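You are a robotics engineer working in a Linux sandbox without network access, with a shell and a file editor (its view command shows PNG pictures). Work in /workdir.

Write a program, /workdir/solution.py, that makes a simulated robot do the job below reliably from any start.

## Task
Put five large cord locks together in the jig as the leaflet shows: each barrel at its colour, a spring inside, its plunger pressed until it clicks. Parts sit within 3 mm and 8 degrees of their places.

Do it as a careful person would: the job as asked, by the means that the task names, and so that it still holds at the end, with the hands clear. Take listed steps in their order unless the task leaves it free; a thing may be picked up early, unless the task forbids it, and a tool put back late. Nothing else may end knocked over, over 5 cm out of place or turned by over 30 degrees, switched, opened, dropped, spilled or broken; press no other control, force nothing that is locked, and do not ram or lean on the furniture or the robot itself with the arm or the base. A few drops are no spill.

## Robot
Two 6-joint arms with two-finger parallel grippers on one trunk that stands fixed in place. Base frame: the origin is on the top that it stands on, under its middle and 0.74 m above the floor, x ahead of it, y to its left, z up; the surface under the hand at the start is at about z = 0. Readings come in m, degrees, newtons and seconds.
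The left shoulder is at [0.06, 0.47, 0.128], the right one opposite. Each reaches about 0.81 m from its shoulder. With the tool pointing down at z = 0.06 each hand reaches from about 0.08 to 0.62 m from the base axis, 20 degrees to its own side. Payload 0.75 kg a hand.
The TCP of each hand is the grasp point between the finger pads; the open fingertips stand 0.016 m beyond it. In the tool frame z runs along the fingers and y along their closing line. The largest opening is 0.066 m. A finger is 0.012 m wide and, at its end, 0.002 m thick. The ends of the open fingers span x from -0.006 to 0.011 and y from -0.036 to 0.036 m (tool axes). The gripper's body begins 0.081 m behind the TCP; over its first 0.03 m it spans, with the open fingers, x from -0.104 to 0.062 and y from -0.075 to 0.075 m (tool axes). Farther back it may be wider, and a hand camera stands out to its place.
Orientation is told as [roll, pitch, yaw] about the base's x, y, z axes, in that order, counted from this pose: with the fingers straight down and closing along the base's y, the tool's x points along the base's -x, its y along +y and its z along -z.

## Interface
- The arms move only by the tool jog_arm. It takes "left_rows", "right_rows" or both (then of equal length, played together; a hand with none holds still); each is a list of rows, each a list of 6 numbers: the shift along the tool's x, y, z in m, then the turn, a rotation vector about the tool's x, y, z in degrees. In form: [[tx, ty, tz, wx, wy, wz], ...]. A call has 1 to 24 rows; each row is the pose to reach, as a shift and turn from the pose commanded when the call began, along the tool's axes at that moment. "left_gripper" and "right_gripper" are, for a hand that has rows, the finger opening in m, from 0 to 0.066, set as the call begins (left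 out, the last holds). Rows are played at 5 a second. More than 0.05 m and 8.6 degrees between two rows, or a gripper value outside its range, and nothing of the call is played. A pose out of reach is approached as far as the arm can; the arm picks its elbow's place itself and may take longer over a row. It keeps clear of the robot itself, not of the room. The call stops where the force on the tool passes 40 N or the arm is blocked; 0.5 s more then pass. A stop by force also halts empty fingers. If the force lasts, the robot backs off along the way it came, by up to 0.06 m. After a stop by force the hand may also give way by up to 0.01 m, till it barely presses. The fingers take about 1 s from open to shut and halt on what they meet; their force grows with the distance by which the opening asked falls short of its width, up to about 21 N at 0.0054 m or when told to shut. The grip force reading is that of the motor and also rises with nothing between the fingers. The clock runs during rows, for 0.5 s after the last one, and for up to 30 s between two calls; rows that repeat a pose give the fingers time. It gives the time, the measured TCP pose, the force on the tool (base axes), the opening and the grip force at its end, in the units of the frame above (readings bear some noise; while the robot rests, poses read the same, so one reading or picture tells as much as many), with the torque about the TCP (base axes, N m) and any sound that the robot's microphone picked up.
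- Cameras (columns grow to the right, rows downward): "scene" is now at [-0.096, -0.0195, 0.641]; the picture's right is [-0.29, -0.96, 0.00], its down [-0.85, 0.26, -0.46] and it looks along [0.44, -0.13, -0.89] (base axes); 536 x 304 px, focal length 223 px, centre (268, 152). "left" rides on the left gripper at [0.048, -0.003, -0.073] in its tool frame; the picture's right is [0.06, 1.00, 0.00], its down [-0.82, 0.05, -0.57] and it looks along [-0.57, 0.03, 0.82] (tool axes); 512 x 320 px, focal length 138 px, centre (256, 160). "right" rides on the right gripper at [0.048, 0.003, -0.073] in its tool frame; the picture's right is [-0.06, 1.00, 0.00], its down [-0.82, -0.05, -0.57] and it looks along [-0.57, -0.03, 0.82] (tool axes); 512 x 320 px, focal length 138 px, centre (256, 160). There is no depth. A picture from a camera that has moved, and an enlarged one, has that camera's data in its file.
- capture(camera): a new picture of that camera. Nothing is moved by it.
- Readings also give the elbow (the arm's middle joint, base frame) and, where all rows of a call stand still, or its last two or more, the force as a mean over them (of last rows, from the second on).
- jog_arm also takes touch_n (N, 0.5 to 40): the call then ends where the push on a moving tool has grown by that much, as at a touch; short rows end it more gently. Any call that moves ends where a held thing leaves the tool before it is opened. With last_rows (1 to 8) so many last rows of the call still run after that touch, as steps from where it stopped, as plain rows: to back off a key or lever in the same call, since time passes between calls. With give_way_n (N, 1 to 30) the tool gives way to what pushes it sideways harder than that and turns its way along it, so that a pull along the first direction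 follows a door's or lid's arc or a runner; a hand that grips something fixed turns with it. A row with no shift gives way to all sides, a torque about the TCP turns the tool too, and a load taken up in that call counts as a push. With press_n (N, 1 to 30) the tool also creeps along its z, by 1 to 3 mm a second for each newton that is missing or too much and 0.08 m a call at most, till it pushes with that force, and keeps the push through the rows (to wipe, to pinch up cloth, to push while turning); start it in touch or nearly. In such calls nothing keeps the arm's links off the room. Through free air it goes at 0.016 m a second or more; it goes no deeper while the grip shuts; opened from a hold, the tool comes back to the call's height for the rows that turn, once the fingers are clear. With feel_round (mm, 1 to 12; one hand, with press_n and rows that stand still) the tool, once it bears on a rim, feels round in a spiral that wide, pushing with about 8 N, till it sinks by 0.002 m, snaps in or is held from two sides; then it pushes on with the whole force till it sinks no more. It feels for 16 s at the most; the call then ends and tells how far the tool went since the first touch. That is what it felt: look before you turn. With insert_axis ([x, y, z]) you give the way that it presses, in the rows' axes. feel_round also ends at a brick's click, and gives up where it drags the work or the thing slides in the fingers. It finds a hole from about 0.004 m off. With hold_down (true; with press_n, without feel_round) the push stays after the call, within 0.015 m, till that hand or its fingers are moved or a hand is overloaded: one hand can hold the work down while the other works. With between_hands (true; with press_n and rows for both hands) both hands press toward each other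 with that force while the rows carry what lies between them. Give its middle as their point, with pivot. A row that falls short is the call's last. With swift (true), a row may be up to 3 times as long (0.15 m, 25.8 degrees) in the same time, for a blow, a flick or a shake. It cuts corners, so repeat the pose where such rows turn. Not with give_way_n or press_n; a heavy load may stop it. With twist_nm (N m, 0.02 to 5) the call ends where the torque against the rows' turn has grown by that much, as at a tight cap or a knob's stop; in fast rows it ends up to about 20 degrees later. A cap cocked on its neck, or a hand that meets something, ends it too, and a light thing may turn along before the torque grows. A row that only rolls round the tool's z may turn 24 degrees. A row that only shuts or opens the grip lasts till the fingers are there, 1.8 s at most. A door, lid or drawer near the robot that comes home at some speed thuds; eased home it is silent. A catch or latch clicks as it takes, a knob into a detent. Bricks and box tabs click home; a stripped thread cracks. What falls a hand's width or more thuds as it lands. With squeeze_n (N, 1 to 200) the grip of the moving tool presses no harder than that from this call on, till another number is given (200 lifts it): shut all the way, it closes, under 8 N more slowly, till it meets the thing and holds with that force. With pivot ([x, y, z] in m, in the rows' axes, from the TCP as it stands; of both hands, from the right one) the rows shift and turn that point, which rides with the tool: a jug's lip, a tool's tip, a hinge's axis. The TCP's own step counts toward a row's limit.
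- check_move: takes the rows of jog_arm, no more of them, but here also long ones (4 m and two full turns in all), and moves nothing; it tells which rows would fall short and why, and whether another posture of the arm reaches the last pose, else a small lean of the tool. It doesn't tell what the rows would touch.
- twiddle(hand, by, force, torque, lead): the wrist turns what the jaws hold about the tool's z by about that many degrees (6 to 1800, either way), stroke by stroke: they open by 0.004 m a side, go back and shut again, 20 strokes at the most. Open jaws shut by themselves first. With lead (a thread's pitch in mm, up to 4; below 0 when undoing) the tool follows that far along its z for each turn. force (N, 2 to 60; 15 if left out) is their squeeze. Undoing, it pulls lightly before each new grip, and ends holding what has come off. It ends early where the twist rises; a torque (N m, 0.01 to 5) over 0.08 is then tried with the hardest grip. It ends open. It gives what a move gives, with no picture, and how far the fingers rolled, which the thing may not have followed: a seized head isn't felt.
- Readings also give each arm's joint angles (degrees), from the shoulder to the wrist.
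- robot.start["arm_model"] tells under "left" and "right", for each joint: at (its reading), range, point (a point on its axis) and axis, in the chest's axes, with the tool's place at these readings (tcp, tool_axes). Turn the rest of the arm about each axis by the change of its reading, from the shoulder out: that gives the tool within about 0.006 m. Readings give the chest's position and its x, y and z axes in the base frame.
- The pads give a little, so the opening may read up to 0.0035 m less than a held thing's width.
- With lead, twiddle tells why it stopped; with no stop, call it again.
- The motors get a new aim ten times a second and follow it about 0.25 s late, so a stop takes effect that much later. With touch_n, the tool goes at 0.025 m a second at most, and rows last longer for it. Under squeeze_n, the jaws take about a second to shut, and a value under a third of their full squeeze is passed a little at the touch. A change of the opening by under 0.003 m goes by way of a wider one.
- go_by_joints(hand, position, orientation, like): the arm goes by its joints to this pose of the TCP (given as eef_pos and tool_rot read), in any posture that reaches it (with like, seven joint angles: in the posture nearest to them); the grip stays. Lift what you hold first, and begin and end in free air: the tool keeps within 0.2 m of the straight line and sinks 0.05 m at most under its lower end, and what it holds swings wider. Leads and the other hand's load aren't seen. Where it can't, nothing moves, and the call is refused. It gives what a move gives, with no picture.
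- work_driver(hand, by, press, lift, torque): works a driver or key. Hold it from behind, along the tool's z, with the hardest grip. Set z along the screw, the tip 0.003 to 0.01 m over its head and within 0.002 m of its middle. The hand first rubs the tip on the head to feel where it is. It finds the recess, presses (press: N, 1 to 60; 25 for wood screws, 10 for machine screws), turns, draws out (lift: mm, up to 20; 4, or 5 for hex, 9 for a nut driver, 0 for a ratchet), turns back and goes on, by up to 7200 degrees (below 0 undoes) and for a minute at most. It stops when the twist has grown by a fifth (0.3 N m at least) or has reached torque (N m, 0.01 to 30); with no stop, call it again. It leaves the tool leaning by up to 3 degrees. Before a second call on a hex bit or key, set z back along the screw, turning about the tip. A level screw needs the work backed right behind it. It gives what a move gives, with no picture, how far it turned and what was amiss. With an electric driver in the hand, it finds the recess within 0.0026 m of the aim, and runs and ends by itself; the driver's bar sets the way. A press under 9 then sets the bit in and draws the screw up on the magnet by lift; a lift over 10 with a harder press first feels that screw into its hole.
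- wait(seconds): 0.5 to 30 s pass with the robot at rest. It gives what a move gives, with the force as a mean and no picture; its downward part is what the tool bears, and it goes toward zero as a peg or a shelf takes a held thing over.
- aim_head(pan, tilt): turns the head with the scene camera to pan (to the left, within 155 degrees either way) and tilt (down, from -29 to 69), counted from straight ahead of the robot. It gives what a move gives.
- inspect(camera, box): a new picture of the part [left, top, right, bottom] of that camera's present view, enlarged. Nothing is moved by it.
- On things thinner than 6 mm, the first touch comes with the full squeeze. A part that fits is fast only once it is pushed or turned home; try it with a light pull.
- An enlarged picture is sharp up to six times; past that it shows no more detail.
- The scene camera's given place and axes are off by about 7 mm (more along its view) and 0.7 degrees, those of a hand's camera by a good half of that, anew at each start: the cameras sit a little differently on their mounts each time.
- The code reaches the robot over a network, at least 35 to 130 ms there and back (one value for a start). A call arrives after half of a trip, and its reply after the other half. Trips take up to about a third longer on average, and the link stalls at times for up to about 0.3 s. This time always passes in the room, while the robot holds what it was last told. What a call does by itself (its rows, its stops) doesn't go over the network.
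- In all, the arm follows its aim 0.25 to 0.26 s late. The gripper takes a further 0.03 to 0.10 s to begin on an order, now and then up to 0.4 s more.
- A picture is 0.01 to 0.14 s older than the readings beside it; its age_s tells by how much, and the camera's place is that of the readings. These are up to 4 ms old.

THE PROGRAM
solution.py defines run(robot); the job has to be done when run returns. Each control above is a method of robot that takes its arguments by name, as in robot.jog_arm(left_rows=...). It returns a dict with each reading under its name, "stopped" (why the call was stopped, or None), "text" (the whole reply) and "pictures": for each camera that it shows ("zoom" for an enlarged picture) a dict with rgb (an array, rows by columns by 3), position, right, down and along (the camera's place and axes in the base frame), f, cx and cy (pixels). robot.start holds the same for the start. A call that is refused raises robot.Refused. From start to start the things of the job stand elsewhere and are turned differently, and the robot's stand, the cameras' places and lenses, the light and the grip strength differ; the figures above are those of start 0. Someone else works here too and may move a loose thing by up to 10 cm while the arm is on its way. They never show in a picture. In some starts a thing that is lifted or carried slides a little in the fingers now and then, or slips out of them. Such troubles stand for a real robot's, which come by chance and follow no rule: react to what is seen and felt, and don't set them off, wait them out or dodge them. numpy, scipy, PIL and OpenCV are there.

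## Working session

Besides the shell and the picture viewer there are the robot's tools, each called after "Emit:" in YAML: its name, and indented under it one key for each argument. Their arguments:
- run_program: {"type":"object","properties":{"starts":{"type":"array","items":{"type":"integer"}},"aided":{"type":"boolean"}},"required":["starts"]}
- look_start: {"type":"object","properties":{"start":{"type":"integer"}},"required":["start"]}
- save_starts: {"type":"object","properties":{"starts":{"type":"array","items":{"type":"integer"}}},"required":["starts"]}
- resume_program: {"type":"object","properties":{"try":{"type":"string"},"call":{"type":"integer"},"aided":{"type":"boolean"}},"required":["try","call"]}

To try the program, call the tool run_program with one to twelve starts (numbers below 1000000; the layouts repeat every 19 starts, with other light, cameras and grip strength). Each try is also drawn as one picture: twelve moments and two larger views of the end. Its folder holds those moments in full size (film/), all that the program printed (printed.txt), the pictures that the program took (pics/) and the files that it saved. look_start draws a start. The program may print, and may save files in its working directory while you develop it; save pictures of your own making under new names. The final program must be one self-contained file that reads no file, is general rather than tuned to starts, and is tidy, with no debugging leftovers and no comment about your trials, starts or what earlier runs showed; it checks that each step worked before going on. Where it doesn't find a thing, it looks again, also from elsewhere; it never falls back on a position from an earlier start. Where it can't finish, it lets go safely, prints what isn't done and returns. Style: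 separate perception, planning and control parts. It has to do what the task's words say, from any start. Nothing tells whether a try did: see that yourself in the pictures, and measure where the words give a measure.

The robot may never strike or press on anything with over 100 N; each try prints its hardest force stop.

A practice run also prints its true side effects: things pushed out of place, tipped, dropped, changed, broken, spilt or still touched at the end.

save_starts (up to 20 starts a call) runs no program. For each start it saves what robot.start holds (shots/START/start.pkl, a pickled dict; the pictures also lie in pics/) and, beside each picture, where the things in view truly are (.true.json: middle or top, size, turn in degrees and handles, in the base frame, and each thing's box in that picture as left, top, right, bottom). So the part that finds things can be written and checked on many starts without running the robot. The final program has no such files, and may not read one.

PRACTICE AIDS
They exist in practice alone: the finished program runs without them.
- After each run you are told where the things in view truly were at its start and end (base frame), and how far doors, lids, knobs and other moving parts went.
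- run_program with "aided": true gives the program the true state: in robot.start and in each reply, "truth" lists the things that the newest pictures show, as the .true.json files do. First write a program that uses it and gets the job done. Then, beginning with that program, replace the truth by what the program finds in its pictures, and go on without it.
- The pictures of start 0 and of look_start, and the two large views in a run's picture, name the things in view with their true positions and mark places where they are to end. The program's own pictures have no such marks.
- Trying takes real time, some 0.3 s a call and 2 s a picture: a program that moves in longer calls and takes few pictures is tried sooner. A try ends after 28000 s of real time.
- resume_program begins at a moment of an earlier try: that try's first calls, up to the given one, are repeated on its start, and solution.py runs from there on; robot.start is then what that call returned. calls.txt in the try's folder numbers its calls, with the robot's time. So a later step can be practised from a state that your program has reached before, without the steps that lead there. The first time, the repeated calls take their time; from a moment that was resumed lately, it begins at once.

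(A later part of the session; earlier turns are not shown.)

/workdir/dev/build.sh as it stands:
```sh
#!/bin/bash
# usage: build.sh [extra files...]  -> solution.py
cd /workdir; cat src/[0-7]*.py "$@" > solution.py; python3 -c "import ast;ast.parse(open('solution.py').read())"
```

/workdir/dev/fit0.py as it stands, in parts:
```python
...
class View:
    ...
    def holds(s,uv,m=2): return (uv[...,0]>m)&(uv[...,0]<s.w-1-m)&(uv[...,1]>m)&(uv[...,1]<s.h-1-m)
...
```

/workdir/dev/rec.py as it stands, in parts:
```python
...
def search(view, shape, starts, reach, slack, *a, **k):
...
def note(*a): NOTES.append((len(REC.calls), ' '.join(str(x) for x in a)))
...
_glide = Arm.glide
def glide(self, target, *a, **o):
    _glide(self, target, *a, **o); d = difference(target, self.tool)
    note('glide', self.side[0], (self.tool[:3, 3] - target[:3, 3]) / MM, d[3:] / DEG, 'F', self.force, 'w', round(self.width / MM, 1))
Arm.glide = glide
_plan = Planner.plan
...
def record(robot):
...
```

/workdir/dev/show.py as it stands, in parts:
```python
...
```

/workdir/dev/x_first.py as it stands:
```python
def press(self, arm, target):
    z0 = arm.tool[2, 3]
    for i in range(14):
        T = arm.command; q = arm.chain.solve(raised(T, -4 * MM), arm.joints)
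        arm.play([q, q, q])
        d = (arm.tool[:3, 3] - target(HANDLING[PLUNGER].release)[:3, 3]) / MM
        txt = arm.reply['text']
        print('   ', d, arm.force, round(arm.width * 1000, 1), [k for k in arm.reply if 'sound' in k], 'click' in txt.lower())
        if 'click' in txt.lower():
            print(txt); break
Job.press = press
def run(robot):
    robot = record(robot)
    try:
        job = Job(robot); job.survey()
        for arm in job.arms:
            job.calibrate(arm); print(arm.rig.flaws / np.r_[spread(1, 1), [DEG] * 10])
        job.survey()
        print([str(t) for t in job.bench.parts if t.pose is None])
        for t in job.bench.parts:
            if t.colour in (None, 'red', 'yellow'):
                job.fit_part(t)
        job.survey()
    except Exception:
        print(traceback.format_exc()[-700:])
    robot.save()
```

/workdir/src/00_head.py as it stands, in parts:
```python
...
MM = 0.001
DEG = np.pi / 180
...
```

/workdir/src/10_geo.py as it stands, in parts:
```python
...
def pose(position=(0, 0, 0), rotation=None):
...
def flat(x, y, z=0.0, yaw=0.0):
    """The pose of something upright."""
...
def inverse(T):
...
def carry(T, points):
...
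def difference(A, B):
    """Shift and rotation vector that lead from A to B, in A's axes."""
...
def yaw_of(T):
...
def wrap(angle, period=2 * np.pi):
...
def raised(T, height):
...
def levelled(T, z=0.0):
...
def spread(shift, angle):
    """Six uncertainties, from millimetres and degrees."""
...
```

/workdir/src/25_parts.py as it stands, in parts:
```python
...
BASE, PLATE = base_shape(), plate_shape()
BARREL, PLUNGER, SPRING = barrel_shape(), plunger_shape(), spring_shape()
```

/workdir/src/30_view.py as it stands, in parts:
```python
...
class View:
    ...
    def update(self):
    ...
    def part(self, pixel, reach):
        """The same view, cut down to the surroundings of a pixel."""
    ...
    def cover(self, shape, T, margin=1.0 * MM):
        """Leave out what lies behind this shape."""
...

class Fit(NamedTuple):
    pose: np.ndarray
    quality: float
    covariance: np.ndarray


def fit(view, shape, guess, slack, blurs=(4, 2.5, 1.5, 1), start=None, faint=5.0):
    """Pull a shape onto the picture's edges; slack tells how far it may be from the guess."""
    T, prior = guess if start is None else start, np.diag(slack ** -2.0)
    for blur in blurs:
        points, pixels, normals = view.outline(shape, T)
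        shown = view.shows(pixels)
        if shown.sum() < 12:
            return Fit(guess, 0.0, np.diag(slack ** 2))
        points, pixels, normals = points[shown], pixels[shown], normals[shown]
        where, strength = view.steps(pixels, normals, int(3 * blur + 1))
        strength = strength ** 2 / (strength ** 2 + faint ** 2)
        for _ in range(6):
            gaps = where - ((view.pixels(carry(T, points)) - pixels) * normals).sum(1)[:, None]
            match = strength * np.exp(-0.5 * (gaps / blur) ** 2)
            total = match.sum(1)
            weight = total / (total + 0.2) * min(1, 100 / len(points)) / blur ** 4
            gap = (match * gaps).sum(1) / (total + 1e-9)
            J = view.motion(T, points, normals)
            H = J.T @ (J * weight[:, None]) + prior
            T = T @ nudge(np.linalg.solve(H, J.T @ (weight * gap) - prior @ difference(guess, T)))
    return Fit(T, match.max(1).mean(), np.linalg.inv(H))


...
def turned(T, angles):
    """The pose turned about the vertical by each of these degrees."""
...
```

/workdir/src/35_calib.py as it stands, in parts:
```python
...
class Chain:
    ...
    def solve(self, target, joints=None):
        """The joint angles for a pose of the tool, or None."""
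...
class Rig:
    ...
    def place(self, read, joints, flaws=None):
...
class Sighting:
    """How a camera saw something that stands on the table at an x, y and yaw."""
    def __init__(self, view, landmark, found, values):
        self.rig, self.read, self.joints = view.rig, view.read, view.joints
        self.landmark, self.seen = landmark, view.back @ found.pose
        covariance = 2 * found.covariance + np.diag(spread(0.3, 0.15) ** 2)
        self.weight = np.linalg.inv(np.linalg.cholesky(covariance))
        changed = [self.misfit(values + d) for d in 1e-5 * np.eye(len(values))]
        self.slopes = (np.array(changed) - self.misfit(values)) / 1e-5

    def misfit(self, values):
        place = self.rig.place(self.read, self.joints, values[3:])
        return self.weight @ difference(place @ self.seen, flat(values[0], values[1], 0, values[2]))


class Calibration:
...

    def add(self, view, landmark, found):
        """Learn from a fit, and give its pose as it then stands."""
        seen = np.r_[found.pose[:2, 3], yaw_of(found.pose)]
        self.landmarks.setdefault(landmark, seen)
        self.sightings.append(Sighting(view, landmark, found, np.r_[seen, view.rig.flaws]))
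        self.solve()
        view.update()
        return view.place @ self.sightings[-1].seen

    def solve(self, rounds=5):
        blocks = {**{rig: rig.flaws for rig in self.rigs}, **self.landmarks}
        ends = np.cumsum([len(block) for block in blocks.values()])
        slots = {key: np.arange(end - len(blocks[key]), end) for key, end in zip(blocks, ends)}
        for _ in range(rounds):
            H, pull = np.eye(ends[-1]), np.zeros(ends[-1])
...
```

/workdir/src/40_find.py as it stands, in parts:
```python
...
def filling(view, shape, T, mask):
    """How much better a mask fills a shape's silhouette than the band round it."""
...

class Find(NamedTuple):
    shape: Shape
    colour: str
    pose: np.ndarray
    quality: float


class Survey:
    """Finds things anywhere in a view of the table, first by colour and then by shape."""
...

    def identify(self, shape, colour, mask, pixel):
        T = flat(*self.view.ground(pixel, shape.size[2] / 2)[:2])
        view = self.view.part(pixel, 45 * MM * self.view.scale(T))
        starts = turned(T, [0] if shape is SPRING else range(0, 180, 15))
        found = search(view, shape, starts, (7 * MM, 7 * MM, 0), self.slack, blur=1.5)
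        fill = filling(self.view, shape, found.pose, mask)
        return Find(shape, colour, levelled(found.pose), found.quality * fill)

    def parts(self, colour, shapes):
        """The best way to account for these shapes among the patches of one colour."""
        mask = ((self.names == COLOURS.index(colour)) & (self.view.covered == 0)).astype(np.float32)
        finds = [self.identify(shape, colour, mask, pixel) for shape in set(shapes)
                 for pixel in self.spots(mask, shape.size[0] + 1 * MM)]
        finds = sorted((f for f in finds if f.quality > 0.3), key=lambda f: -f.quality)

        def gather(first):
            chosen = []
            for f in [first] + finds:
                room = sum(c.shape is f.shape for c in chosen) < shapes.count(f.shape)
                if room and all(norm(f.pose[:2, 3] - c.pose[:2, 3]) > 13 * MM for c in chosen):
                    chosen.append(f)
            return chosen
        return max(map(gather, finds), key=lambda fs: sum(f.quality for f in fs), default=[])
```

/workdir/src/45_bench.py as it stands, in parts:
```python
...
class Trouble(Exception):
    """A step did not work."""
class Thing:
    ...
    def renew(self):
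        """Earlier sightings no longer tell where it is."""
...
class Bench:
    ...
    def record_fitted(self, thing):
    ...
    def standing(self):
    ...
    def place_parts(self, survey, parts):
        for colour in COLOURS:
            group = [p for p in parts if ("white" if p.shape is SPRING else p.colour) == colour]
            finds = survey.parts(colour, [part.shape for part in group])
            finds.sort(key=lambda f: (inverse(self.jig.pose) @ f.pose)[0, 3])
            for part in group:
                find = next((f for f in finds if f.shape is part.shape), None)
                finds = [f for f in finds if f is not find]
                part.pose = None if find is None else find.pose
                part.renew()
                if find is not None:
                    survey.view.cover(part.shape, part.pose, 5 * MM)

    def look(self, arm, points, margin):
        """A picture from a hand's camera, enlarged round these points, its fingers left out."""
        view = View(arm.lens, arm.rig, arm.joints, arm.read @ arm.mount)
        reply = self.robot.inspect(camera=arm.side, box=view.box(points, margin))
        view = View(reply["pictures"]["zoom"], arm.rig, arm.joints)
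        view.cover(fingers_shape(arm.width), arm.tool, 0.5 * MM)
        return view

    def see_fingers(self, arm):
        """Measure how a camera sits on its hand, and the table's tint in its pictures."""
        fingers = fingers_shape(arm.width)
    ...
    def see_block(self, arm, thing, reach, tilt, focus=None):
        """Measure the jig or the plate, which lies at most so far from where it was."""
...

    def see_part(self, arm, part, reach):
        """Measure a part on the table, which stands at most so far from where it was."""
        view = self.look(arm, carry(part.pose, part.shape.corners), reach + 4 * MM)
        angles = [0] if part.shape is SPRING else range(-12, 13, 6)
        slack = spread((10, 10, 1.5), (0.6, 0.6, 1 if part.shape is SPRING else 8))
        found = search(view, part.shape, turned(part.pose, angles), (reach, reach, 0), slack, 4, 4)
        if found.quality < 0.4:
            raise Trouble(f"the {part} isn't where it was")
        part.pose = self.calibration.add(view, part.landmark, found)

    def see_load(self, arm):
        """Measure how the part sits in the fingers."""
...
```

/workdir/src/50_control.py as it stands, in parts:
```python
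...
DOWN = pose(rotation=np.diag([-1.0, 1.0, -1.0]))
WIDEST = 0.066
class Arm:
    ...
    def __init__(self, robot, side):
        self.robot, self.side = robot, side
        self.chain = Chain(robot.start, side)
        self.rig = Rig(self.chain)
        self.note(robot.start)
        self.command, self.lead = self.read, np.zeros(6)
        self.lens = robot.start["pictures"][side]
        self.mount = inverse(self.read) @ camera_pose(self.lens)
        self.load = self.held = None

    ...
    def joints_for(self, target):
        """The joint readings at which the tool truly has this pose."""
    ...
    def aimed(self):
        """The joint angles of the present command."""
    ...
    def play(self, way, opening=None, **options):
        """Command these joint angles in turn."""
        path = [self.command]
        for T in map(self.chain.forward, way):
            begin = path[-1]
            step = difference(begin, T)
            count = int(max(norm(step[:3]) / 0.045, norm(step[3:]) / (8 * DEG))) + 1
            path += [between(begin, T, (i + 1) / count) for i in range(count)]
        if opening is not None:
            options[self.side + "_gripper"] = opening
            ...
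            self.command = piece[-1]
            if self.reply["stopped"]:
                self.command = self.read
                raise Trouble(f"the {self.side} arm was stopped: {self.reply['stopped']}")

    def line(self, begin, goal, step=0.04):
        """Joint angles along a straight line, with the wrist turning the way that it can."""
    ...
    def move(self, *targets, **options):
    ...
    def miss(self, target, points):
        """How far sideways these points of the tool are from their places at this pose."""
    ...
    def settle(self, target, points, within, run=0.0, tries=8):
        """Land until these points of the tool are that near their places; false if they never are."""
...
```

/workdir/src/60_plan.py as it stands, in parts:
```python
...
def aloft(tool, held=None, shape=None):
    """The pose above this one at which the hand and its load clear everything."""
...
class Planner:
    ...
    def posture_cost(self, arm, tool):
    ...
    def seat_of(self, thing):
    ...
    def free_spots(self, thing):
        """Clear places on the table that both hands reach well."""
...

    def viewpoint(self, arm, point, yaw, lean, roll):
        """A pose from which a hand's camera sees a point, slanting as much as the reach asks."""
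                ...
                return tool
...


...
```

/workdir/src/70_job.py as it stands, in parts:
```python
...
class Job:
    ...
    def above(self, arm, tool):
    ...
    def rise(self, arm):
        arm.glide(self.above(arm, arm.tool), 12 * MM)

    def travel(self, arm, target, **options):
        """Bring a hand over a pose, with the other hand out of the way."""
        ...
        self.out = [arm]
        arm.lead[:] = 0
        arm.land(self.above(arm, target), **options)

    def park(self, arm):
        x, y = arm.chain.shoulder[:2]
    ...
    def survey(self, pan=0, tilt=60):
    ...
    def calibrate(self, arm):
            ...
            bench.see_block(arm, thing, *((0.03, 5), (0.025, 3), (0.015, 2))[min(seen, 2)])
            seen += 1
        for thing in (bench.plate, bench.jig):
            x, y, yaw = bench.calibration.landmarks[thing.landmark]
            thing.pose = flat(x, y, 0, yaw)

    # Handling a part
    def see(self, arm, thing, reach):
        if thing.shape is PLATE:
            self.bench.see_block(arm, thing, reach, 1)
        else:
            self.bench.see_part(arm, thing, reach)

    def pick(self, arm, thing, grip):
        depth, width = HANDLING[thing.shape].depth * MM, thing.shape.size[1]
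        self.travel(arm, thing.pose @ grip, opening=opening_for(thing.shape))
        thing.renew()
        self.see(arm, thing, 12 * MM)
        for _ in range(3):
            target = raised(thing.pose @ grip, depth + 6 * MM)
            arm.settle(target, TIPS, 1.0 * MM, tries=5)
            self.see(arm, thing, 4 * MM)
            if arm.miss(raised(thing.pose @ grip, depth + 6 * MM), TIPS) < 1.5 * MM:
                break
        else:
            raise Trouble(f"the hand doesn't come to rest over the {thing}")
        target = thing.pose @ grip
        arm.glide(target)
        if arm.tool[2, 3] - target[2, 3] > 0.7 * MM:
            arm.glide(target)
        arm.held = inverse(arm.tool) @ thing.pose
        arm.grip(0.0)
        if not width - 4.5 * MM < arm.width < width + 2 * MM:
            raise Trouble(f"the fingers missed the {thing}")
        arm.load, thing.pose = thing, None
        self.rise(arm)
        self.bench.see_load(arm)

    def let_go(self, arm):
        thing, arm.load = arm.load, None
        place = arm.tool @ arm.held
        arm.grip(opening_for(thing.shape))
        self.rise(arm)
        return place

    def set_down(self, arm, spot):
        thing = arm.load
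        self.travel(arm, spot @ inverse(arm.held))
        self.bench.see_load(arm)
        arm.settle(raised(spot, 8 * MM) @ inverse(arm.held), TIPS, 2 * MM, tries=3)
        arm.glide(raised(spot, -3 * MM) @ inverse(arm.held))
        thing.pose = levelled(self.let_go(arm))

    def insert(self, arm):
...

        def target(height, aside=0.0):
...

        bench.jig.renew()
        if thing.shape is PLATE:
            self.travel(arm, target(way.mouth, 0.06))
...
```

```bash
cd /workdir; python3 - <<'E'
def sub(f,a,b):
    s=open(f).read(); assert s.count(a)==1,(f,a,s.count(a)); open(f,'w').write(s.replace(a,b))
f='src/50_control.py'
s=open(f).read()
s=s[:s.index('    def glide(')]+'''    def steady(self):
        """Keep the lead that the command now has for the slow moves that follow."""
        self.lead = self.aimed() - self.joints

    def glide(self, target, step=4 * MM, **options):
        """Go slowly on to a near pose; gives the height by which the tool stays above it."""
        goal = self.joints_for(target) + self.lead
        self.play(self.line(self.aimed(), goal, step) + [goal], **options)
        return self.tool[2, 3] - target[2, 3]

    def lift(self, target):
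        """Go straight up to a pose, with the lead that lifting takes."""
        self.lead = self.RETREAT * (0, 0.7, 0.7, 0, 0.7, 0)
        self.glide(target, 12 * MM)
        self.lead = np.zeros(6)
        if self.adrift:
            self.anchor()

    def grip(self, opening, **options):
        self.play([self.aimed()] * 6, opening, **options)

    def anchor(self):
        """Make the robot's command and the one kept here the same again."""
        angles = Rotation.from_matrix((self.command @ DOWN)[:3, :3]).as_euler("xyz", degrees=True)
        self.note(self.robot.go_by_joints(
            hand=self.side, position=self.command[:3, 3].tolist(), orientation=angles.tolist(),
            like=list(self.reply[self.side + "_joint angles"])))
        self.adrift = False


'''
open(f,'w').write(s)
sub(f,'''            if self.reply["stopped"]:
                self.command = self.read
                raise Trouble(f"the {self.side} arm was stopped: {self.reply['stopped']}")
''','''            if self.reply["stopped"] or "out of reach" in self.reply["text"]:
                self.command, self.adrift = self.read, True
                raise Trouble(f"the {self.side} arm was stopped: {self.reply['stopped'] or 'out of reach'}")
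''')
sub(f,"        self.command, self.lead = self.read, np.zeros(6)\n","        self.command, self.lead, self.adrift = self.read, np.zeros(6), True\n")
sub('src/35_calib.py','''        view.update()
        return view.place @ self.sightings[-1].seen
''','''        view.update()
        return self.latest(landmark)

    def latest(self, landmark):
        """Where the last sighting puts a thing, by all that is known now."""
        s = [s for s in self.sightings if s.landmark is landmark][-1]
        return s.rig.place(s.read, s.joints) @ s.seen
''')
sub('src/45_bench.py','''    def see_part(''','''    def confirm_jig(self, arm):
        """Check that the jig has stayed where this hand last saw it."""
        jig = self.jig
        jig.pose = self.calibration.latest(jig.landmark)
        view = self.look(arm, carry(jig.pose, jig.shape.corners), 5 * MM)
        view.cover(arm.load.shape, arm.tool @ arm.held)
        found = search(view, jig.shape, [jig.pose], (0, 0, 0), spread(1.5, 0.5), 3, 8)
        if found.quality < 0.4:
            raise Trouble(f"the {jig} isn't where it was")

    def see_part(''')
f='src/70_job.py'
s=open(f).read()
sub(f,"arm.glide(self.above(arm, arm.tool), 12 * MM)","arm.lift(self.above(arm, arm.tool))")
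sub(f,'''        arm.lead[:] = 0
        arm.move(self.above(arm, arm.tool), flat(x + 0.15, y, 0.25) @ DOWN)
        arm.anchor()
''','''        arm.lead[:] = 0
        arm.move(flat(x + 0.15, y, 0.25) @ DOWN)
        arm.anchor()
''')
sub(f,'''        arm.glide(target)
        if arm.tool[2, 3] - target[2, 3] > 0.7 * MM:
            arm.glide(target)
''','''        arm.steady()
        if arm.glide(target) > 0.7 * MM:
            arm.steady()
            arm.glide(target)
''')
sub(f,"        arm.glide(raised(spot, -3 * MM)","        arm.steady()\n        arm.glide(raised(spot, -3 * MM)")
s=open(f).read()
s=s[:s.index("        bench.jig.renew()\n        if thing.shape is PLATE:")]+'''        if thing.shape is PLATE:
            self.travel(arm, min((target(way.mouth, aside) for aside in (-0.05, 0.05)),
                                 key=lambda T: self.planner.posture_cost(arm, self.above(arm, T))))
            bench.see_load(arm)
            bench.confirm_jig(arm)
            self.travel(arm, target(way.mouth))
            arm.settle(target(way.mouth + 4), carry(arm.held, foot), way.within * MM)
            bench.see_load(arm)
        else:
            bench.jig.renew()
            self.travel(arm, target(way.mouth))
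            bench.see_load(arm)
            bench.see_block(arm, bench.jig, 12 * MM, 0.7, focus)
            for _ in range(4):
                run = (way.clear - way.mouth) * MM
                arm.settle(target(way.mouth + 4), carry(arm.held, foot), 0.7 * way.within * MM, run)
                bench.see_load(arm)
                bench.see_block(arm, bench.jig, 4 * MM, 0.7, focus)
                if arm.miss(target(way.mouth + 4), carry(arm.held, foot)) < way.within * MM:
                    break
        arm.steady()
        if arm.glide(target(way.mouth - 6)) > 4 * MM:
            raise Trouble(f"the {thing} doesn't enter its place")
        if thing.shape is SPRING:
            arm.glide(target(way.release))
        else:
            arm.glide(target(way.release - 3))
        if thing.shape is PLUNGER:
            self.press(arm, target)
        self.let_go(arm)
        bench.record_fitted(thing)

    def view_pins(self, arm, grip):
        """Measure the base from where the hand will hold the plate, which then hides it."""
        tool = aloft(self.planner.seat_of(self.bench.plate) @ grip)
        poses = [tool @ pose((shift, 0, 0)) for shift in (0.045, 0.02, 0)]
        self.travel(arm, next(T for T in poses if T is poses[-1] or self.planner.posture_cost(arm, T) < 3),
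                    opening=WIDEST)
        self.bench.jig.renew()
        self.bench.see_block(arm, self.bench.jig, 12 * MM, 0.7)

    def fit_part(self, thing):
        for _ in range(3):
            if thing.pose is None:
                raise Trouble(f"the {thing} isn't in sight")
            plan = self.planner.plan(thing)
            thing.pose = plan.start
            if thing.shape is PLATE and plan.spot is None:
                self.view_pins(plan.arm, plan.grip)
            self.pick(plan.arm, thing, plan.grip)
            if plan.spot is None:
                return self.insert(plan.arm)
            self.set_down(plan.arm, plan.spot)


'''
open(f,'w').write(s)
sub('dev/rec.py',"    _glide(self, target, *a, **o); d","    r = _glide(self, target, *a, **o); d")
sub('dev/rec.py',"round(self.width / MM, 1))\n","round(self.width / MM, 1)); return r\n")
sub('dev/x_first.py',"        job.survey()\n        print([str","        print([str")
sub('dev/x_first.py',"print('   ', d, arm.force, round(arm.width * 1000, 1), [k for k in arm.reply if 'sound' in k], 'click' in txt.lower())","note('press', d, arm.force, round(arm.width * 1000, 1), [arm.reply[k] for k in arm.reply if 'sound' in k])")
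sub('dev/x_first.py',"print(txt); break","print([l for l in txt.split('\\n') if 'click' in l], [k for k in arm.reply if 'left' not in k and 'right' not in k]); break")
E
dev/build.sh dev/rec.py dev/x_first.py
```

```text
(no output)
```

Emit:
run_program:
  starts: [1,8]
  aided: true

```text
start 1: the program ran to its end; ended at 125 s after 61 calls; force stops 0; side effects: none; picture: runs/016_start1/film.png
truly, at the start (base frame, m): jig base middle [0.34, 0.005, 0.019], turned -90.0 degrees; nest plate middle [0.156, -0.019, 0.007], turned -94.0 degrees; red lock barrel middle [0.261, 0.274, 0.016], turned -126.0 degrees; large coil spring middle [0.347, 0.175, 0.008], turned 13.0 degrees; yellow lock barrel middle [0.208, 0.136, 0.016], turned 124.0 degrees; green lock barrel middle [0.38, 0.314, 0.016], turned 140.0 degrees; large coil spring middle [0.461, -0.05, 0.008], turned 12.0 degrees; blue lock barrel middle [0.356, 0.213, 0.016], turned -160.0 degrees; large coil spring middle [0.422, 0.013, 0.008], turned -102.0 degrees; white lock barrel middle [0.442, 0.177, 0.016], turned 127.0 degrees; large coil spring middle [0.419, -0.074, 0.008], turned 141.0 degrees; red lock plunger middle [0.417, -0.227, 0.016], turned -150.0 degrees; yellow lock plunger middle [0.381, -0.273, 0.016], turned -41.0 degrees; green lock plunger middle [0.291, -0.255, 0.016], turned 162.0 degrees; blue lock plunger middle [0.275, -0.315, 0.016], turned 94.0 degrees; white lock plunger middle [0.409, -0.148, 0.016], turned -145.0 degrees
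truly, at the end (base frame, m): jig base middle [0.34, 0.005, 0.019], turned -90.0 degrees; nest plate middle [0.098, 0.004, 0.007], turned -95.0 degrees; red lock barrel middle [0.261, 0.274, 0.016], turned -126.0 degrees; yellow lock barrel middle [0.208, 0.136, 0.016], turned 124.0 degrees; green lock barrel middle [0.38, 0.314, 0.016], turned 140.0 degrees; blue lock barrel middle [0.356, 0.213, 0.016], turned -160.0 degrees; large coil spring middle [0.422, 0.013, 0.008], turned -102.0 degrees; white lock barrel middle [0.442, 0.177, 0.016], turned 127.0 degrees; large coil spring middle [0.419, -0.074, 0.008], turned 141.0 degrees; red lock plunger middle [0.417, -0.227, 0.016], turned -150.0 degrees; yellow lock plunger middle [0.381, -0.273, 0.016], turned -41.0 degrees; green lock plunger middle [0.291, -0.255, 0.016], turned 162.0 degrees; blue lock plunger middle [0.275, -0.315, 0.016], turned 94.0 degrees; white lock plunger middle [0.409, -0.148, 0.016], turned -145.0 degrees; idler gear middle [0.33, -0.515, 0.005], turned -90.0 degrees; large gear middle [0.27, -0.6, 0.018], turned -90.0 degrees
[-0.6  5.6  0.   0.7  0.1 -0.4 -1.2  0.3  0.1  1.5  3.5 -1.9 -0.2 -1.8  0.7 -1.6]
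[ 2.5 -0.4  9.  -0.1  0.4 -0.2  0.7 -0.3  1.  -1.3  0.8 -1.3 -0.1 -0.9  2.  -0.5]
[]
Traceback (most recent call last):
  File "solution.py", line 1520, in run
    job.fit_part(t)
    ~~~~~~~~~~~~^^^
  File "solution.py", line 1441, in fit_part
    self.pick(plan.arm, thing, plan.grip)
    ~~~~~~~~~^^^^^^^^^^^^^^^^^^^^^^^^^^^^
  File "solution.py", line 1348, in pick
    self.see(arm, thing, 4 * MM)
    ~~~~~~~~^^^^^^^^^^^^^^^^^^^^
  File "solution.py", line 1336, in see
    self.bench.see_block(arm, thing, reach, 1)
    ~~~~~~~~~~~~~~~~~~~~^^^^^^^^^^^^^^^^^^^^^^
  File "solution.py", line 916, in see_block
    raise Trouble(f"the {thing} isn't where it was")
<run_path>.Trouble: the nest plate isn't where it was

start 8: the program ran to its end; ended at 159 s after 80 calls; force stops 0; side effects: none; picture: runs/016_start8/film.png
truly, at the start (base frame, m): jig base middle [0.29, -0.045, 0.019], turned -90.0 degrees; nest plate middle [0.121, -0.04, 0.007], turned -72.0 degrees; red lock barrel middle [0.309, 0.355, 0.016], turned -52.0 degrees; large coil spring middle [0.384, 0.083, 0.008], turned 13.0 degrees; yellow lock barrel middle [0.242, 0.247, 0.016], turned -160.0 degrees; large coil spring middle [0.377, 0.027, 0.008], turned 41.0 degrees; green lock barrel middle [0.106, 0.204, 0.016], turned 82.0 degrees; large coil spring middle [0.387, -0.117, 0.008], turned -75.0 degrees; blue lock barrel middle [0.411, 0.184, 0.016], turned -114.0 degrees; large coil spring middle [0.356, -0.011, 0.008], turned -159.0 degrees; white lock barrel middle [0.339, 0.184, 0.016], turned 149.0 degrees; large coil spring middle [0.372, -0.15, 0.008], turned 129.0 degrees; red lock plunger middle [0.343, -0.203, 0.016], turned -179.0 degrees; yellow lock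 plunger middle [0.127, -0.203, 0.016], turned -174.0 degrees; green lock plunger middle [0.214, -0.156, 0.016], turned 32.0 degrees; blue lock plunger middle [0.17, -0.241, 0.016], turned -89.0 degrees
truly, at the end (base frame, m): jig base middle [0.29, -0.045, 0.019], turned -90.0 degrees; nest plate middle [0.288, -0.045, 0.025], turned -90.0 degrees; red lock barrel middle [0.309, 0.355, 0.016], turned -52.0 degrees; large coil spring middle [0.384, 0.083, 0.008], turned 13.0 degrees; yellow lock barrel middle [0.242, 0.247, 0.016], turned -160.0 degrees; large coil spring middle [0.377, 0.027, 0.008], turned 41.0 degrees; green lock barrel middle [0.106, 0.204, 0.016], turned 82.0 degrees; large coil spring middle [0.387, -0.117, 0.008], turned -75.0 degrees; blue lock barrel middle [0.411, 0.184, 0.016], turned -114.0 degrees; large coil spring middle [0.356, -0.011, 0.008], turned -159.0 degrees; white lock barrel middle [0.339, 0.184, 0.016], turned 149.0 degrees; large coil spring middle [0.372, -0.15, 0.008], turned 129.0 degrees; red lock plunger middle [0.343, -0.203, 0.016], turned -179.0 degrees; yellow lock plunger middle [0.127, -0.203, 0.016], turned -174.0 degrees; green lock plunger middle [0.214, -0.156, 0.016], turned 32.0 degrees; blue lock plunger middle [0.17, -0.241, 0.016], turned -89.0 degrees
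[-1.1  0.   0.9 -0.4  0.1  0.4  1.5  0.6 -0.2 -5.7 -1.1  0.3 -0.4 -0.5 -2.5 -0.8]
[ 0.6 -3.4 -5.7  0.  -0.2  0.  -0.8  0.3 -0.2  2.1 -1.  -2.4 -1.2  0.5 -0.2  3.9]
[]
Traceback (most recent call last):
  File "solution.py", line 1520, in run
    job.fit_part(t)
    ~~~~~~~~~~~~^^^
  File "solution.py", line 1441, in fit_part
    self.pick(plan.arm, thing, plan.grip)
    ~~~~~~~~~^^^^^^^^^^^^^^^^^^^^^^^^^^^^
  File "solution.py", line 1344, in pick
    self.see(arm, thing, 12 * MM)
    ~~~~~~~~^^^^^^^^^^^^^^^^^^^^^
  File "solution.py", line 1338, in see
    self.bench.see_part(arm, thing, reach)
    ~~~~~~~~~~~~~~~~~~~^^^^^^^^^^^^^^^^^^^
  File "solution.py", line 937, in see_part
    raise Trouble(f"the {part} isn't where it was")
<run_path>.Trouble: the red barrel isn't where it was
```

```bash
cd /workdir; python3 dev/show.py start1 54 200; python3 dev/show.py start8 54 200; python3 dev/show.py start8 54 110 pics
```

```text
55 land l [-1.4 2.4 -5.1] [0.3 0.9 -0.3] q [58. 31. 69. -2. 77. -30.]
56 fit base 0.81 [0.4 -0.5 -1.4 0.3 0.1 0.]
57 land l [0.7 0.2 -3.7] [0.1 0.6 -0.1] q [81. 31. 68. -2. 77. -12.]
58 fit nest plate 0.78 [0.2 0.1 1.5 0.4 0.5 0.]
59 land l [-0.7 1.4 -3.5] [-0. 0.4 0.3] q [81. 35. 76. -2. 67. -12.]
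60 land l [-0.3 -0.2 -1.] [0.1 0.3 -0.2] q [81. 35. 75. -2. 67. -11.]
61 fit nest plate 0.08 [-3.2 -6.4 1.7 -0.1 -0.2 0.6]
54 land r [-0.4 0.1 -3.6] [0.1 -0.6 -0.] q [65. 37. 59. -2. 86. 156.]
55 fit base 0.77 [0.9 0.5 -0.5 0.4 0.3 -0.1]
56 land r [-0.2 -0.5 -1.1] [0.2 -0.4 0.] q [82. 18. 89. -2. 74. 155.]
57 fit nest plate 0.71 [0.6 0.5 0.2 0. 0.6 0.]
58 land r [-0.3 -1.4 -2.1] [-0. -0.3 -0.] q [82. 23. 97. -2. 61. 155.]
59 land r [0.3 -0.2 -1.3] [-0.1 -0.4 -0.1] q [82. 23. 96. -2. 61. 155.]
60 fit nest plate 0.71 [0.2 0.3 0.1 0.1 0. 1.1]
61 glide r [-0.1 -0.4 0.1] [0.4 -0.1 -0.1] F [0.7 2. 3.] w 60.2
63 glide r [-0.3 -2.4 0.2] [0.4 -0.6 -0.1] F [0.9 4.5 -4.4] w 46.7
64 fit nest plate 0.81 [-0.1 -0.3 0.4 -0.1 0.8 0.]
65 land r [-1.7 -0.5 -3.6] [0.1 -0.7 0.2] q [68. 23. 81. -3. 78. 160.]
66 fit nest plate 0.82 [0.2 0.1 -0.6 -0.2 -0.2 0.]
67 fit base 0.83 [0.2 0.6 -0.7 -0.3 0.1 0.2]
68 land r [-1. -1. -4.9] [0.3 -0.5 0.] q [63. 28. 75. -3. 80. 154.]
69 land r [-1.8 -0.7 -2.9] [0.1 -0.2 -0.2] q [63. 30. 80. -3. 72. 154.]
70 land r [-0.8 -0.6 -3.8] [-0.1 -0.6 -0.1] q [63. 30. 80. -3. 72. 155.]
71 land r [-0.3 -0.5 -0.5] [0.1 -0.1 0.1] q [62. 30. 80. -3. 72. 154.]
72 fit nest plate 0.80 [-0.1 0.4 0.4 -0. 0.5 -0.]
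73 glide r [0.6 0.3 0.4] [0.1 0.3 -0.] F [0.3 1. 2.1] w 46.7
74 glide r [0.6 0.3 3.5] [0.3 0.3 -0.3] F [1.9 2.3 12.7] w 46.7
76 glide r [-1.2 -1.3 0.2] [0.5 -1. 0.2] F [1.8 2.5 -3.5] w 59.8
76 PLAN red barrel left cost 0.0 lean 0 at [321.1 342.1]
79 land l [-2.5 1.3 -1.2] [-0.1 0.3 -0.] q [24. -8. 123. 6. 66. -24.]
80 fit barrel 0.35 [-13.1 5.5 0. -0.1 0.8 1.4]
```

View /workdir/dev/m.png

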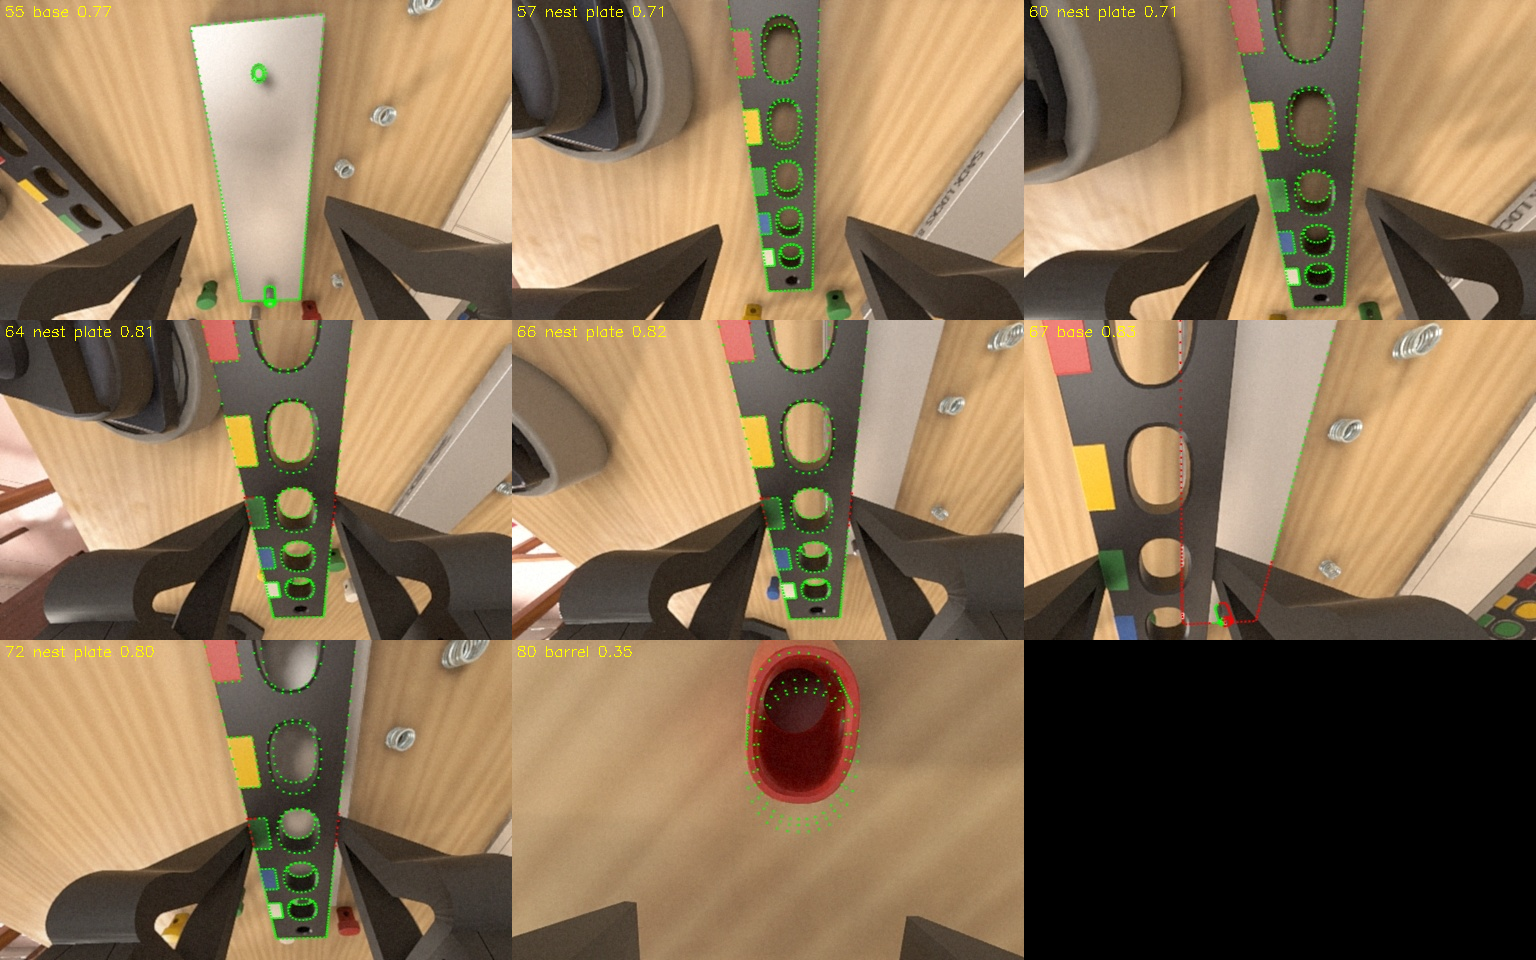

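```bash
cd /workdir; python3 - <<'E'
def sub(f,a,b):
    s=open(f).read(); assert s.count(a)==1,(f,a,s.count(a)); open(f,'w').write(s.replace(a,b))
f='src/35_calib.py'
sub(f,'''    def add(self, view, landmark, found):
        """Learn from a fit, and give its pose as it then stands."""
        seen = np.r_[found.pose[:2, 3], yaw_of(found.pose)]
        self.landmarks.setdefault(landmark, seen)
        self.sightings.append(Sighting(view, landmark, found, np.r_[seen, view.rig.flaws]))
        self.solve()
''','''    def record(self, view, landmark, found):
        seen = np.r_[found.pose[:2, 3], yaw_of(found.pose)]
        self.landmarks.setdefault(landmark, seen)
        self.sightings.append(Sighting(view, landmark, found, np.r_[seen, view.rig.flaws]))

    def add(self, view, landmark, found):
        """Learn from a fit, and give its pose as it then stands."""
        self.record(view, landmark, found)
        self.solve()
''')
sub(f,'''        place = self.rig.place(self.read, self.joints, values[3:])
        return self.weight @ difference(place @ self.seen, flat(values[0], values[1], 0, values[2]))
''','''        seen = self.rig.place(self.read, self.joints, values[3:]) @ self.seen
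        yaw = yaw_of(seen) + wrap(values[2] - yaw_of(seen), np.pi) * self.oblong
        return self.weight @ difference(seen, flat(values[0], values[1], 0, yaw))
''')
sub(f,"        self.landmark, self.seen = landmark, view.back @ found.pose\n","        self.landmark, self.seen = landmark, view.back @ found.pose\n        self.oblong = found.shape is not SPRING\n")
f='src/30_view.py'
sub(f,"class Fit(NamedTuple):\n","class Fit(NamedTuple):\n    shape: Shape\n")
sub(f,"Fit(guess, 0.0,","Fit(shape, guess, 0.0,")
sub(f,"Fit(T, match","Fit(shape, T, match")
f='src/40_find.py'
sub(f,'''class Find(NamedTuple):
    shape: Shape
    colour: str
    pose: np.ndarray
    quality: float


''','')
sub(f,"def identify(self, shape, colour, mask, pixel)","def identify(self, shape, mask, pixel)")
sub(f,"self.identify(shape, colour, mask, pixel)","self.identify(shape, mask, pixel)")
sub(f,'''        fill = filling(self.view, shape, found.pose, mask)
        return Find(shape, colour, levelled(found.pose), found.quality * fill)''','''        return found._replace(quality=found.quality * filling(self.view, shape, found.pose, mask))''')
f='src/45_bench.py'
sub(f,'''                part.pose = None if find is None else find.pose
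                part.renew()
                if find is not None:
                    survey.view.cover(part.shape, part.pose, 5 * MM)
''','''                part.pose = None
                part.renew()
                if find is not None:
                    part.pose = levelled(find.pose)
                    rough = find.covariance + np.diag(spread(1, 3) ** 2)
                    self.calibration.record(survey.view, part.landmark, find._replace(covariance=rough))
                    survey.view.cover(part.shape, find.pose, 5 * MM)

    def refresh(self):
        """Bring all places up to date with the calibration."""
        for thing in self.standing():
            if thing.landmark in self.calibration.landmarks:
                x, y, yaw = self.calibration.landmarks[thing.landmark]
                thing.pose = flat(x, y, 0, yaw_of(thing.pose) + wrap(yaw - yaw_of(thing.pose), np.pi))
''')
f='src/70_job.py'
sub(f,'''        for thing in (bench.plate, bench.jig):
            x, y, yaw = bench.calibration.landmarks[thing.landmark]
            thing.pose = flat(x, y, 0, yaw)
''','')
sub(f,"            seen += 1\n","            bench.refresh()\n            seen += 1\n")
sub(f,"        thing.renew()\n        self.see(arm, thing, 12 * MM)\n","        self.see(arm, thing, 18 * MM)\n")
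sub(f,"        arm.load, thing.pose = thing, None\n","        arm.load, thing.pose = thing, None\n        thing.renew()\n")
sub(f,"            plan = self.planner.plan(thing)\n","            self.bench.refresh()\n            plan = self.planner.plan(thing)\n")
s=open(f).read().rstrip()+'''

    def unload(self, arm):
        """Stand what a hand still holds on a free spot, and lift the hand clear."""
        self.rise(arm)
        if arm.load and arm.width > arm.load.shape.size[1] / 2:
            self.set_down(arm, self.planner.resting_place(arm))
        arm.load = None

    def accomplish(self, thing):
        for attempt in range(5):
            try:
                return self.fit_part(thing)
            except Trouble as trouble:
                print(f"Again: {trouble}.")
            for arm in self.out:
                self.unload(arm)
            self.survey()
        raise Trouble(f"the {thing} won't go in")


'''
open(f,'w').write(s)
sub('src/60_plan.py','''    def viewpoint(''','''    def resting_place(self, arm):
        """Where a hand can best stand the part that it holds."""
        spots = [(cost + self.cost(arm, arm.load, spot, inverse(arm.held)), spot)
                 for cost, x, y in self.free_spots(arm.load) for spot in turned(flat(x, y), range(0, 360, 30))]
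        return min(spots, key=lambda item: item[0])[1]

    def viewpoint(''')
sub('dev/x_first.py',"job.fit_part(t)","job.accomplish(t)")
sub('dev/x_first.py',"; print(arm.rig.flaws / np.r_[spread(1, 1), [DEG] * 10])","; note(arm.rig.flaws / np.r_[spread(1, 1), [DEG] * 10])")
sub('dev/x_first.py',"print(traceback.format_exc()[-700:])","print(traceback.format_exc()[-300:])")
E
dev/build.sh dev/rec.py dev/x_first.py
```

```text
(no output)
```

Emit:
run_program:
  starts: [1,8]
  aided: true

```text
start 1: the program ran to its end; ended at 474 s after 272 calls; force stops 1, the hardest at 46 N; side effects: button red is still touched; picture: runs/017_start1/film.png
truly, at the start (base frame, m): jig base middle [0.34, 0.005, 0.019], turned -90.0 degrees; nest plate middle [0.156, -0.019, 0.007], turned -94.0 degrees; red lock barrel middle [0.261, 0.274, 0.016], turned -126.0 degrees; large coil spring middle [0.347, 0.175, 0.008], turned 13.0 degrees; yellow lock barrel middle [0.208, 0.136, 0.016], turned 124.0 degrees; green lock barrel middle [0.38, 0.314, 0.016], turned 140.0 degrees; large coil spring middle [0.461, -0.05, 0.008], turned 12.0 degrees; blue lock barrel middle [0.356, 0.213, 0.016], turned -160.0 degrees; large coil spring middle [0.422, 0.013, 0.008], turned -102.0 degrees; white lock barrel middle [0.442, 0.177, 0.016], turned 127.0 degrees; large coil spring middle [0.419, -0.074, 0.008], turned 141.0 degrees; red lock plunger middle [0.417, -0.227, 0.016], turned -150.0 degrees; yellow lock plunger middle [0.381, -0.273, 0.016], turned -41.0 degrees; green lock plunger middle [0.291, -0.255, 0.016], turned 162.0 degrees; blue lock plunger middle [0.275, -0.315, 0.016], turned 94.0 degrees; white lock plunger middle [0.409, -0.148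, 0.016], turned -145.0 degrees
truly, at the end (base frame, m): jig base middle [0.34, 0.005, 0.019], turned -90.0 degrees; nest plate middle [0.338, 0.005, 0.025], turned -90.0 degrees; red lock barrel middle [0.34, 0.077, 0.034], turned -90.0 degrees; green lock barrel middle [0.38, 0.314, 0.016], turned 140.0 degrees; blue lock barrel middle [0.356, 0.213, 0.016], turned -160.0 degrees; large coil spring middle [0.34, 0.04, 0.031], turned 165.0 degrees; white lock barrel middle [0.442, 0.177, 0.016], turned 127.0 degrees; large coil spring middle [0.419, -0.074, 0.008], turned 141.0 degrees; red lock plunger middle [0.194, 0.0, 0.106], turned 1.0 degrees; yellow lock plunger middle [0.381, -0.273, 0.016], turned -41.0 degrees; green lock plunger middle [0.291, -0.255, 0.016], turned 162.0 degrees; blue lock plunger middle [0.275, -0.315, 0.016], turned 94.0 degrees; white lock plunger middle [0.409, -0.148, 0.016], turned -145.0 degrees; leaflet middle [0.597, 0.002, 0.133], turned -90.0 degrees
[]
Again: the spring for the yellow lock isn't where it was.
Again: the right arm was stopped: stopped in row 3 (right hand): the force on the tool passed its limit at 46 N (the readings are from after the stop); the commanded pose is now the measured one.
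^^^^^^^^^^^^^^^^^^^^^^^
  File "solution.py", line 1388, in set_down
    self.bench.see_load(arm)
    ~~~~~~~~~~~~~~~~~~~^^^^^
  File "solution.py", line 956, in see_load
    raise Trouble(f"the {arm.load} doesn't show in the fingers")
<run_path>.Trouble: the red plunger doesn't show in the fingers

start 8: the program ran to its end; ended at 590 s after 320 calls; force stops 3, the hardest at 47 N; side effects: barrel red is still touched; button red is still touched; picture: runs/017_start8/film.png
truly, at the start (base frame, m): jig base middle [0.29, -0.045, 0.019], turned -90.0 degrees; nest plate middle [0.121, -0.04, 0.007], turned -72.0 degrees; red lock barrel middle [0.309, 0.355, 0.016], turned -52.0 degrees; large coil spring middle [0.384, 0.083, 0.008], turned 13.0 degrees; yellow lock barrel middle [0.242, 0.247, 0.016], turned -160.0 degrees; large coil spring middle [0.377, 0.027, 0.008], turned 41.0 degrees; green lock barrel middle [0.106, 0.204, 0.016], turned 82.0 degrees; large coil spring middle [0.387, -0.117, 0.008], turned -75.0 degrees; blue lock barrel middle [0.411, 0.184, 0.016], turned -114.0 degrees; large coil spring middle [0.356, -0.011, 0.008], turned -159.0 degrees; white lock barrel middle [0.339, 0.184, 0.016], turned 149.0 degrees; large coil spring middle [0.372, -0.15, 0.008], turned 129.0 degrees; red lock plunger middle [0.343, -0.203, 0.016], turned -179.0 degrees; yellow lock plunger middle [0.127, -0.203, 0.016], turned -174.0 degrees; green lock plunger middle [0.214, -0.156, 0.016], turned 32.0 degrees; blue lock plunger middle [0.17, -0.241, 0.016], turned -89.0 degrees
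truly, at the end (base frame, m): jig base middle [0.29, -0.045, 0.019], turned -90.0 degrees; nest plate middle [0.287, -0.045, 0.025], turned -90.0 degrees; red lock barrel middle [0.17, -0.007, 0.016], turned 6.0 degrees; large coil spring middle [0.17, -0.007, 0.01], turned -23.0 degrees; yellow lock barrel middle [0.156, -0.133, 0.01], turned -15.0 degrees; large coil spring middle [0.246, 0.002, 0.008], turned 104.0 degrees; green lock barrel middle [0.106, 0.204, 0.016], turned 82.0 degrees; large coil spring middle [0.387, -0.117, 0.008], turned -75.0 degrees; blue lock barrel middle [0.411, 0.184, 0.016], turned -114.0 degrees; large coil spring middle [0.356, -0.011, 0.008], turned -159.0 degrees; white lock barrel middle [0.339, 0.184, 0.016], turned 149.0 degrees; large coil spring middle [0.372, -0.15, 0.008], turned 129.0 degrees; red lock plunger middle [0.17, -0.007, 0.033], turned 6.0 degrees; yellow lock plunger middle [0.127, -0.203, 0.016], turned -174.0 degrees; green lock plunger middle [0.214, -0.156, 0.016], turned 32.0 degrees; blue lock plunger middle [0.17, -0.241, 0.016], turned -89.0 degrees
[]
Again: the right arm was stopped: stopped in row 2 (right hand): the force on the tool passed its limit at 47 N (the readings are from after the stop); the commanded pose is now the measured one.
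Again: the left arm was stopped: stopped in row 3 (left hand): the force on the tool passed its limit at 43 N (the readings are from after the stop); the commanded pose is now the measured one.
 raise Trouble(f"the {self.side} arm was stopped: {self.reply['stopped'] or 'out of reach'}")
<run_path>.Trouble: the left arm was stopped: stopped in row 3 (left hand): the force on the tool passed its limit at 42 N (the readings are from after the stop); the commanded pose is now the measured one
```

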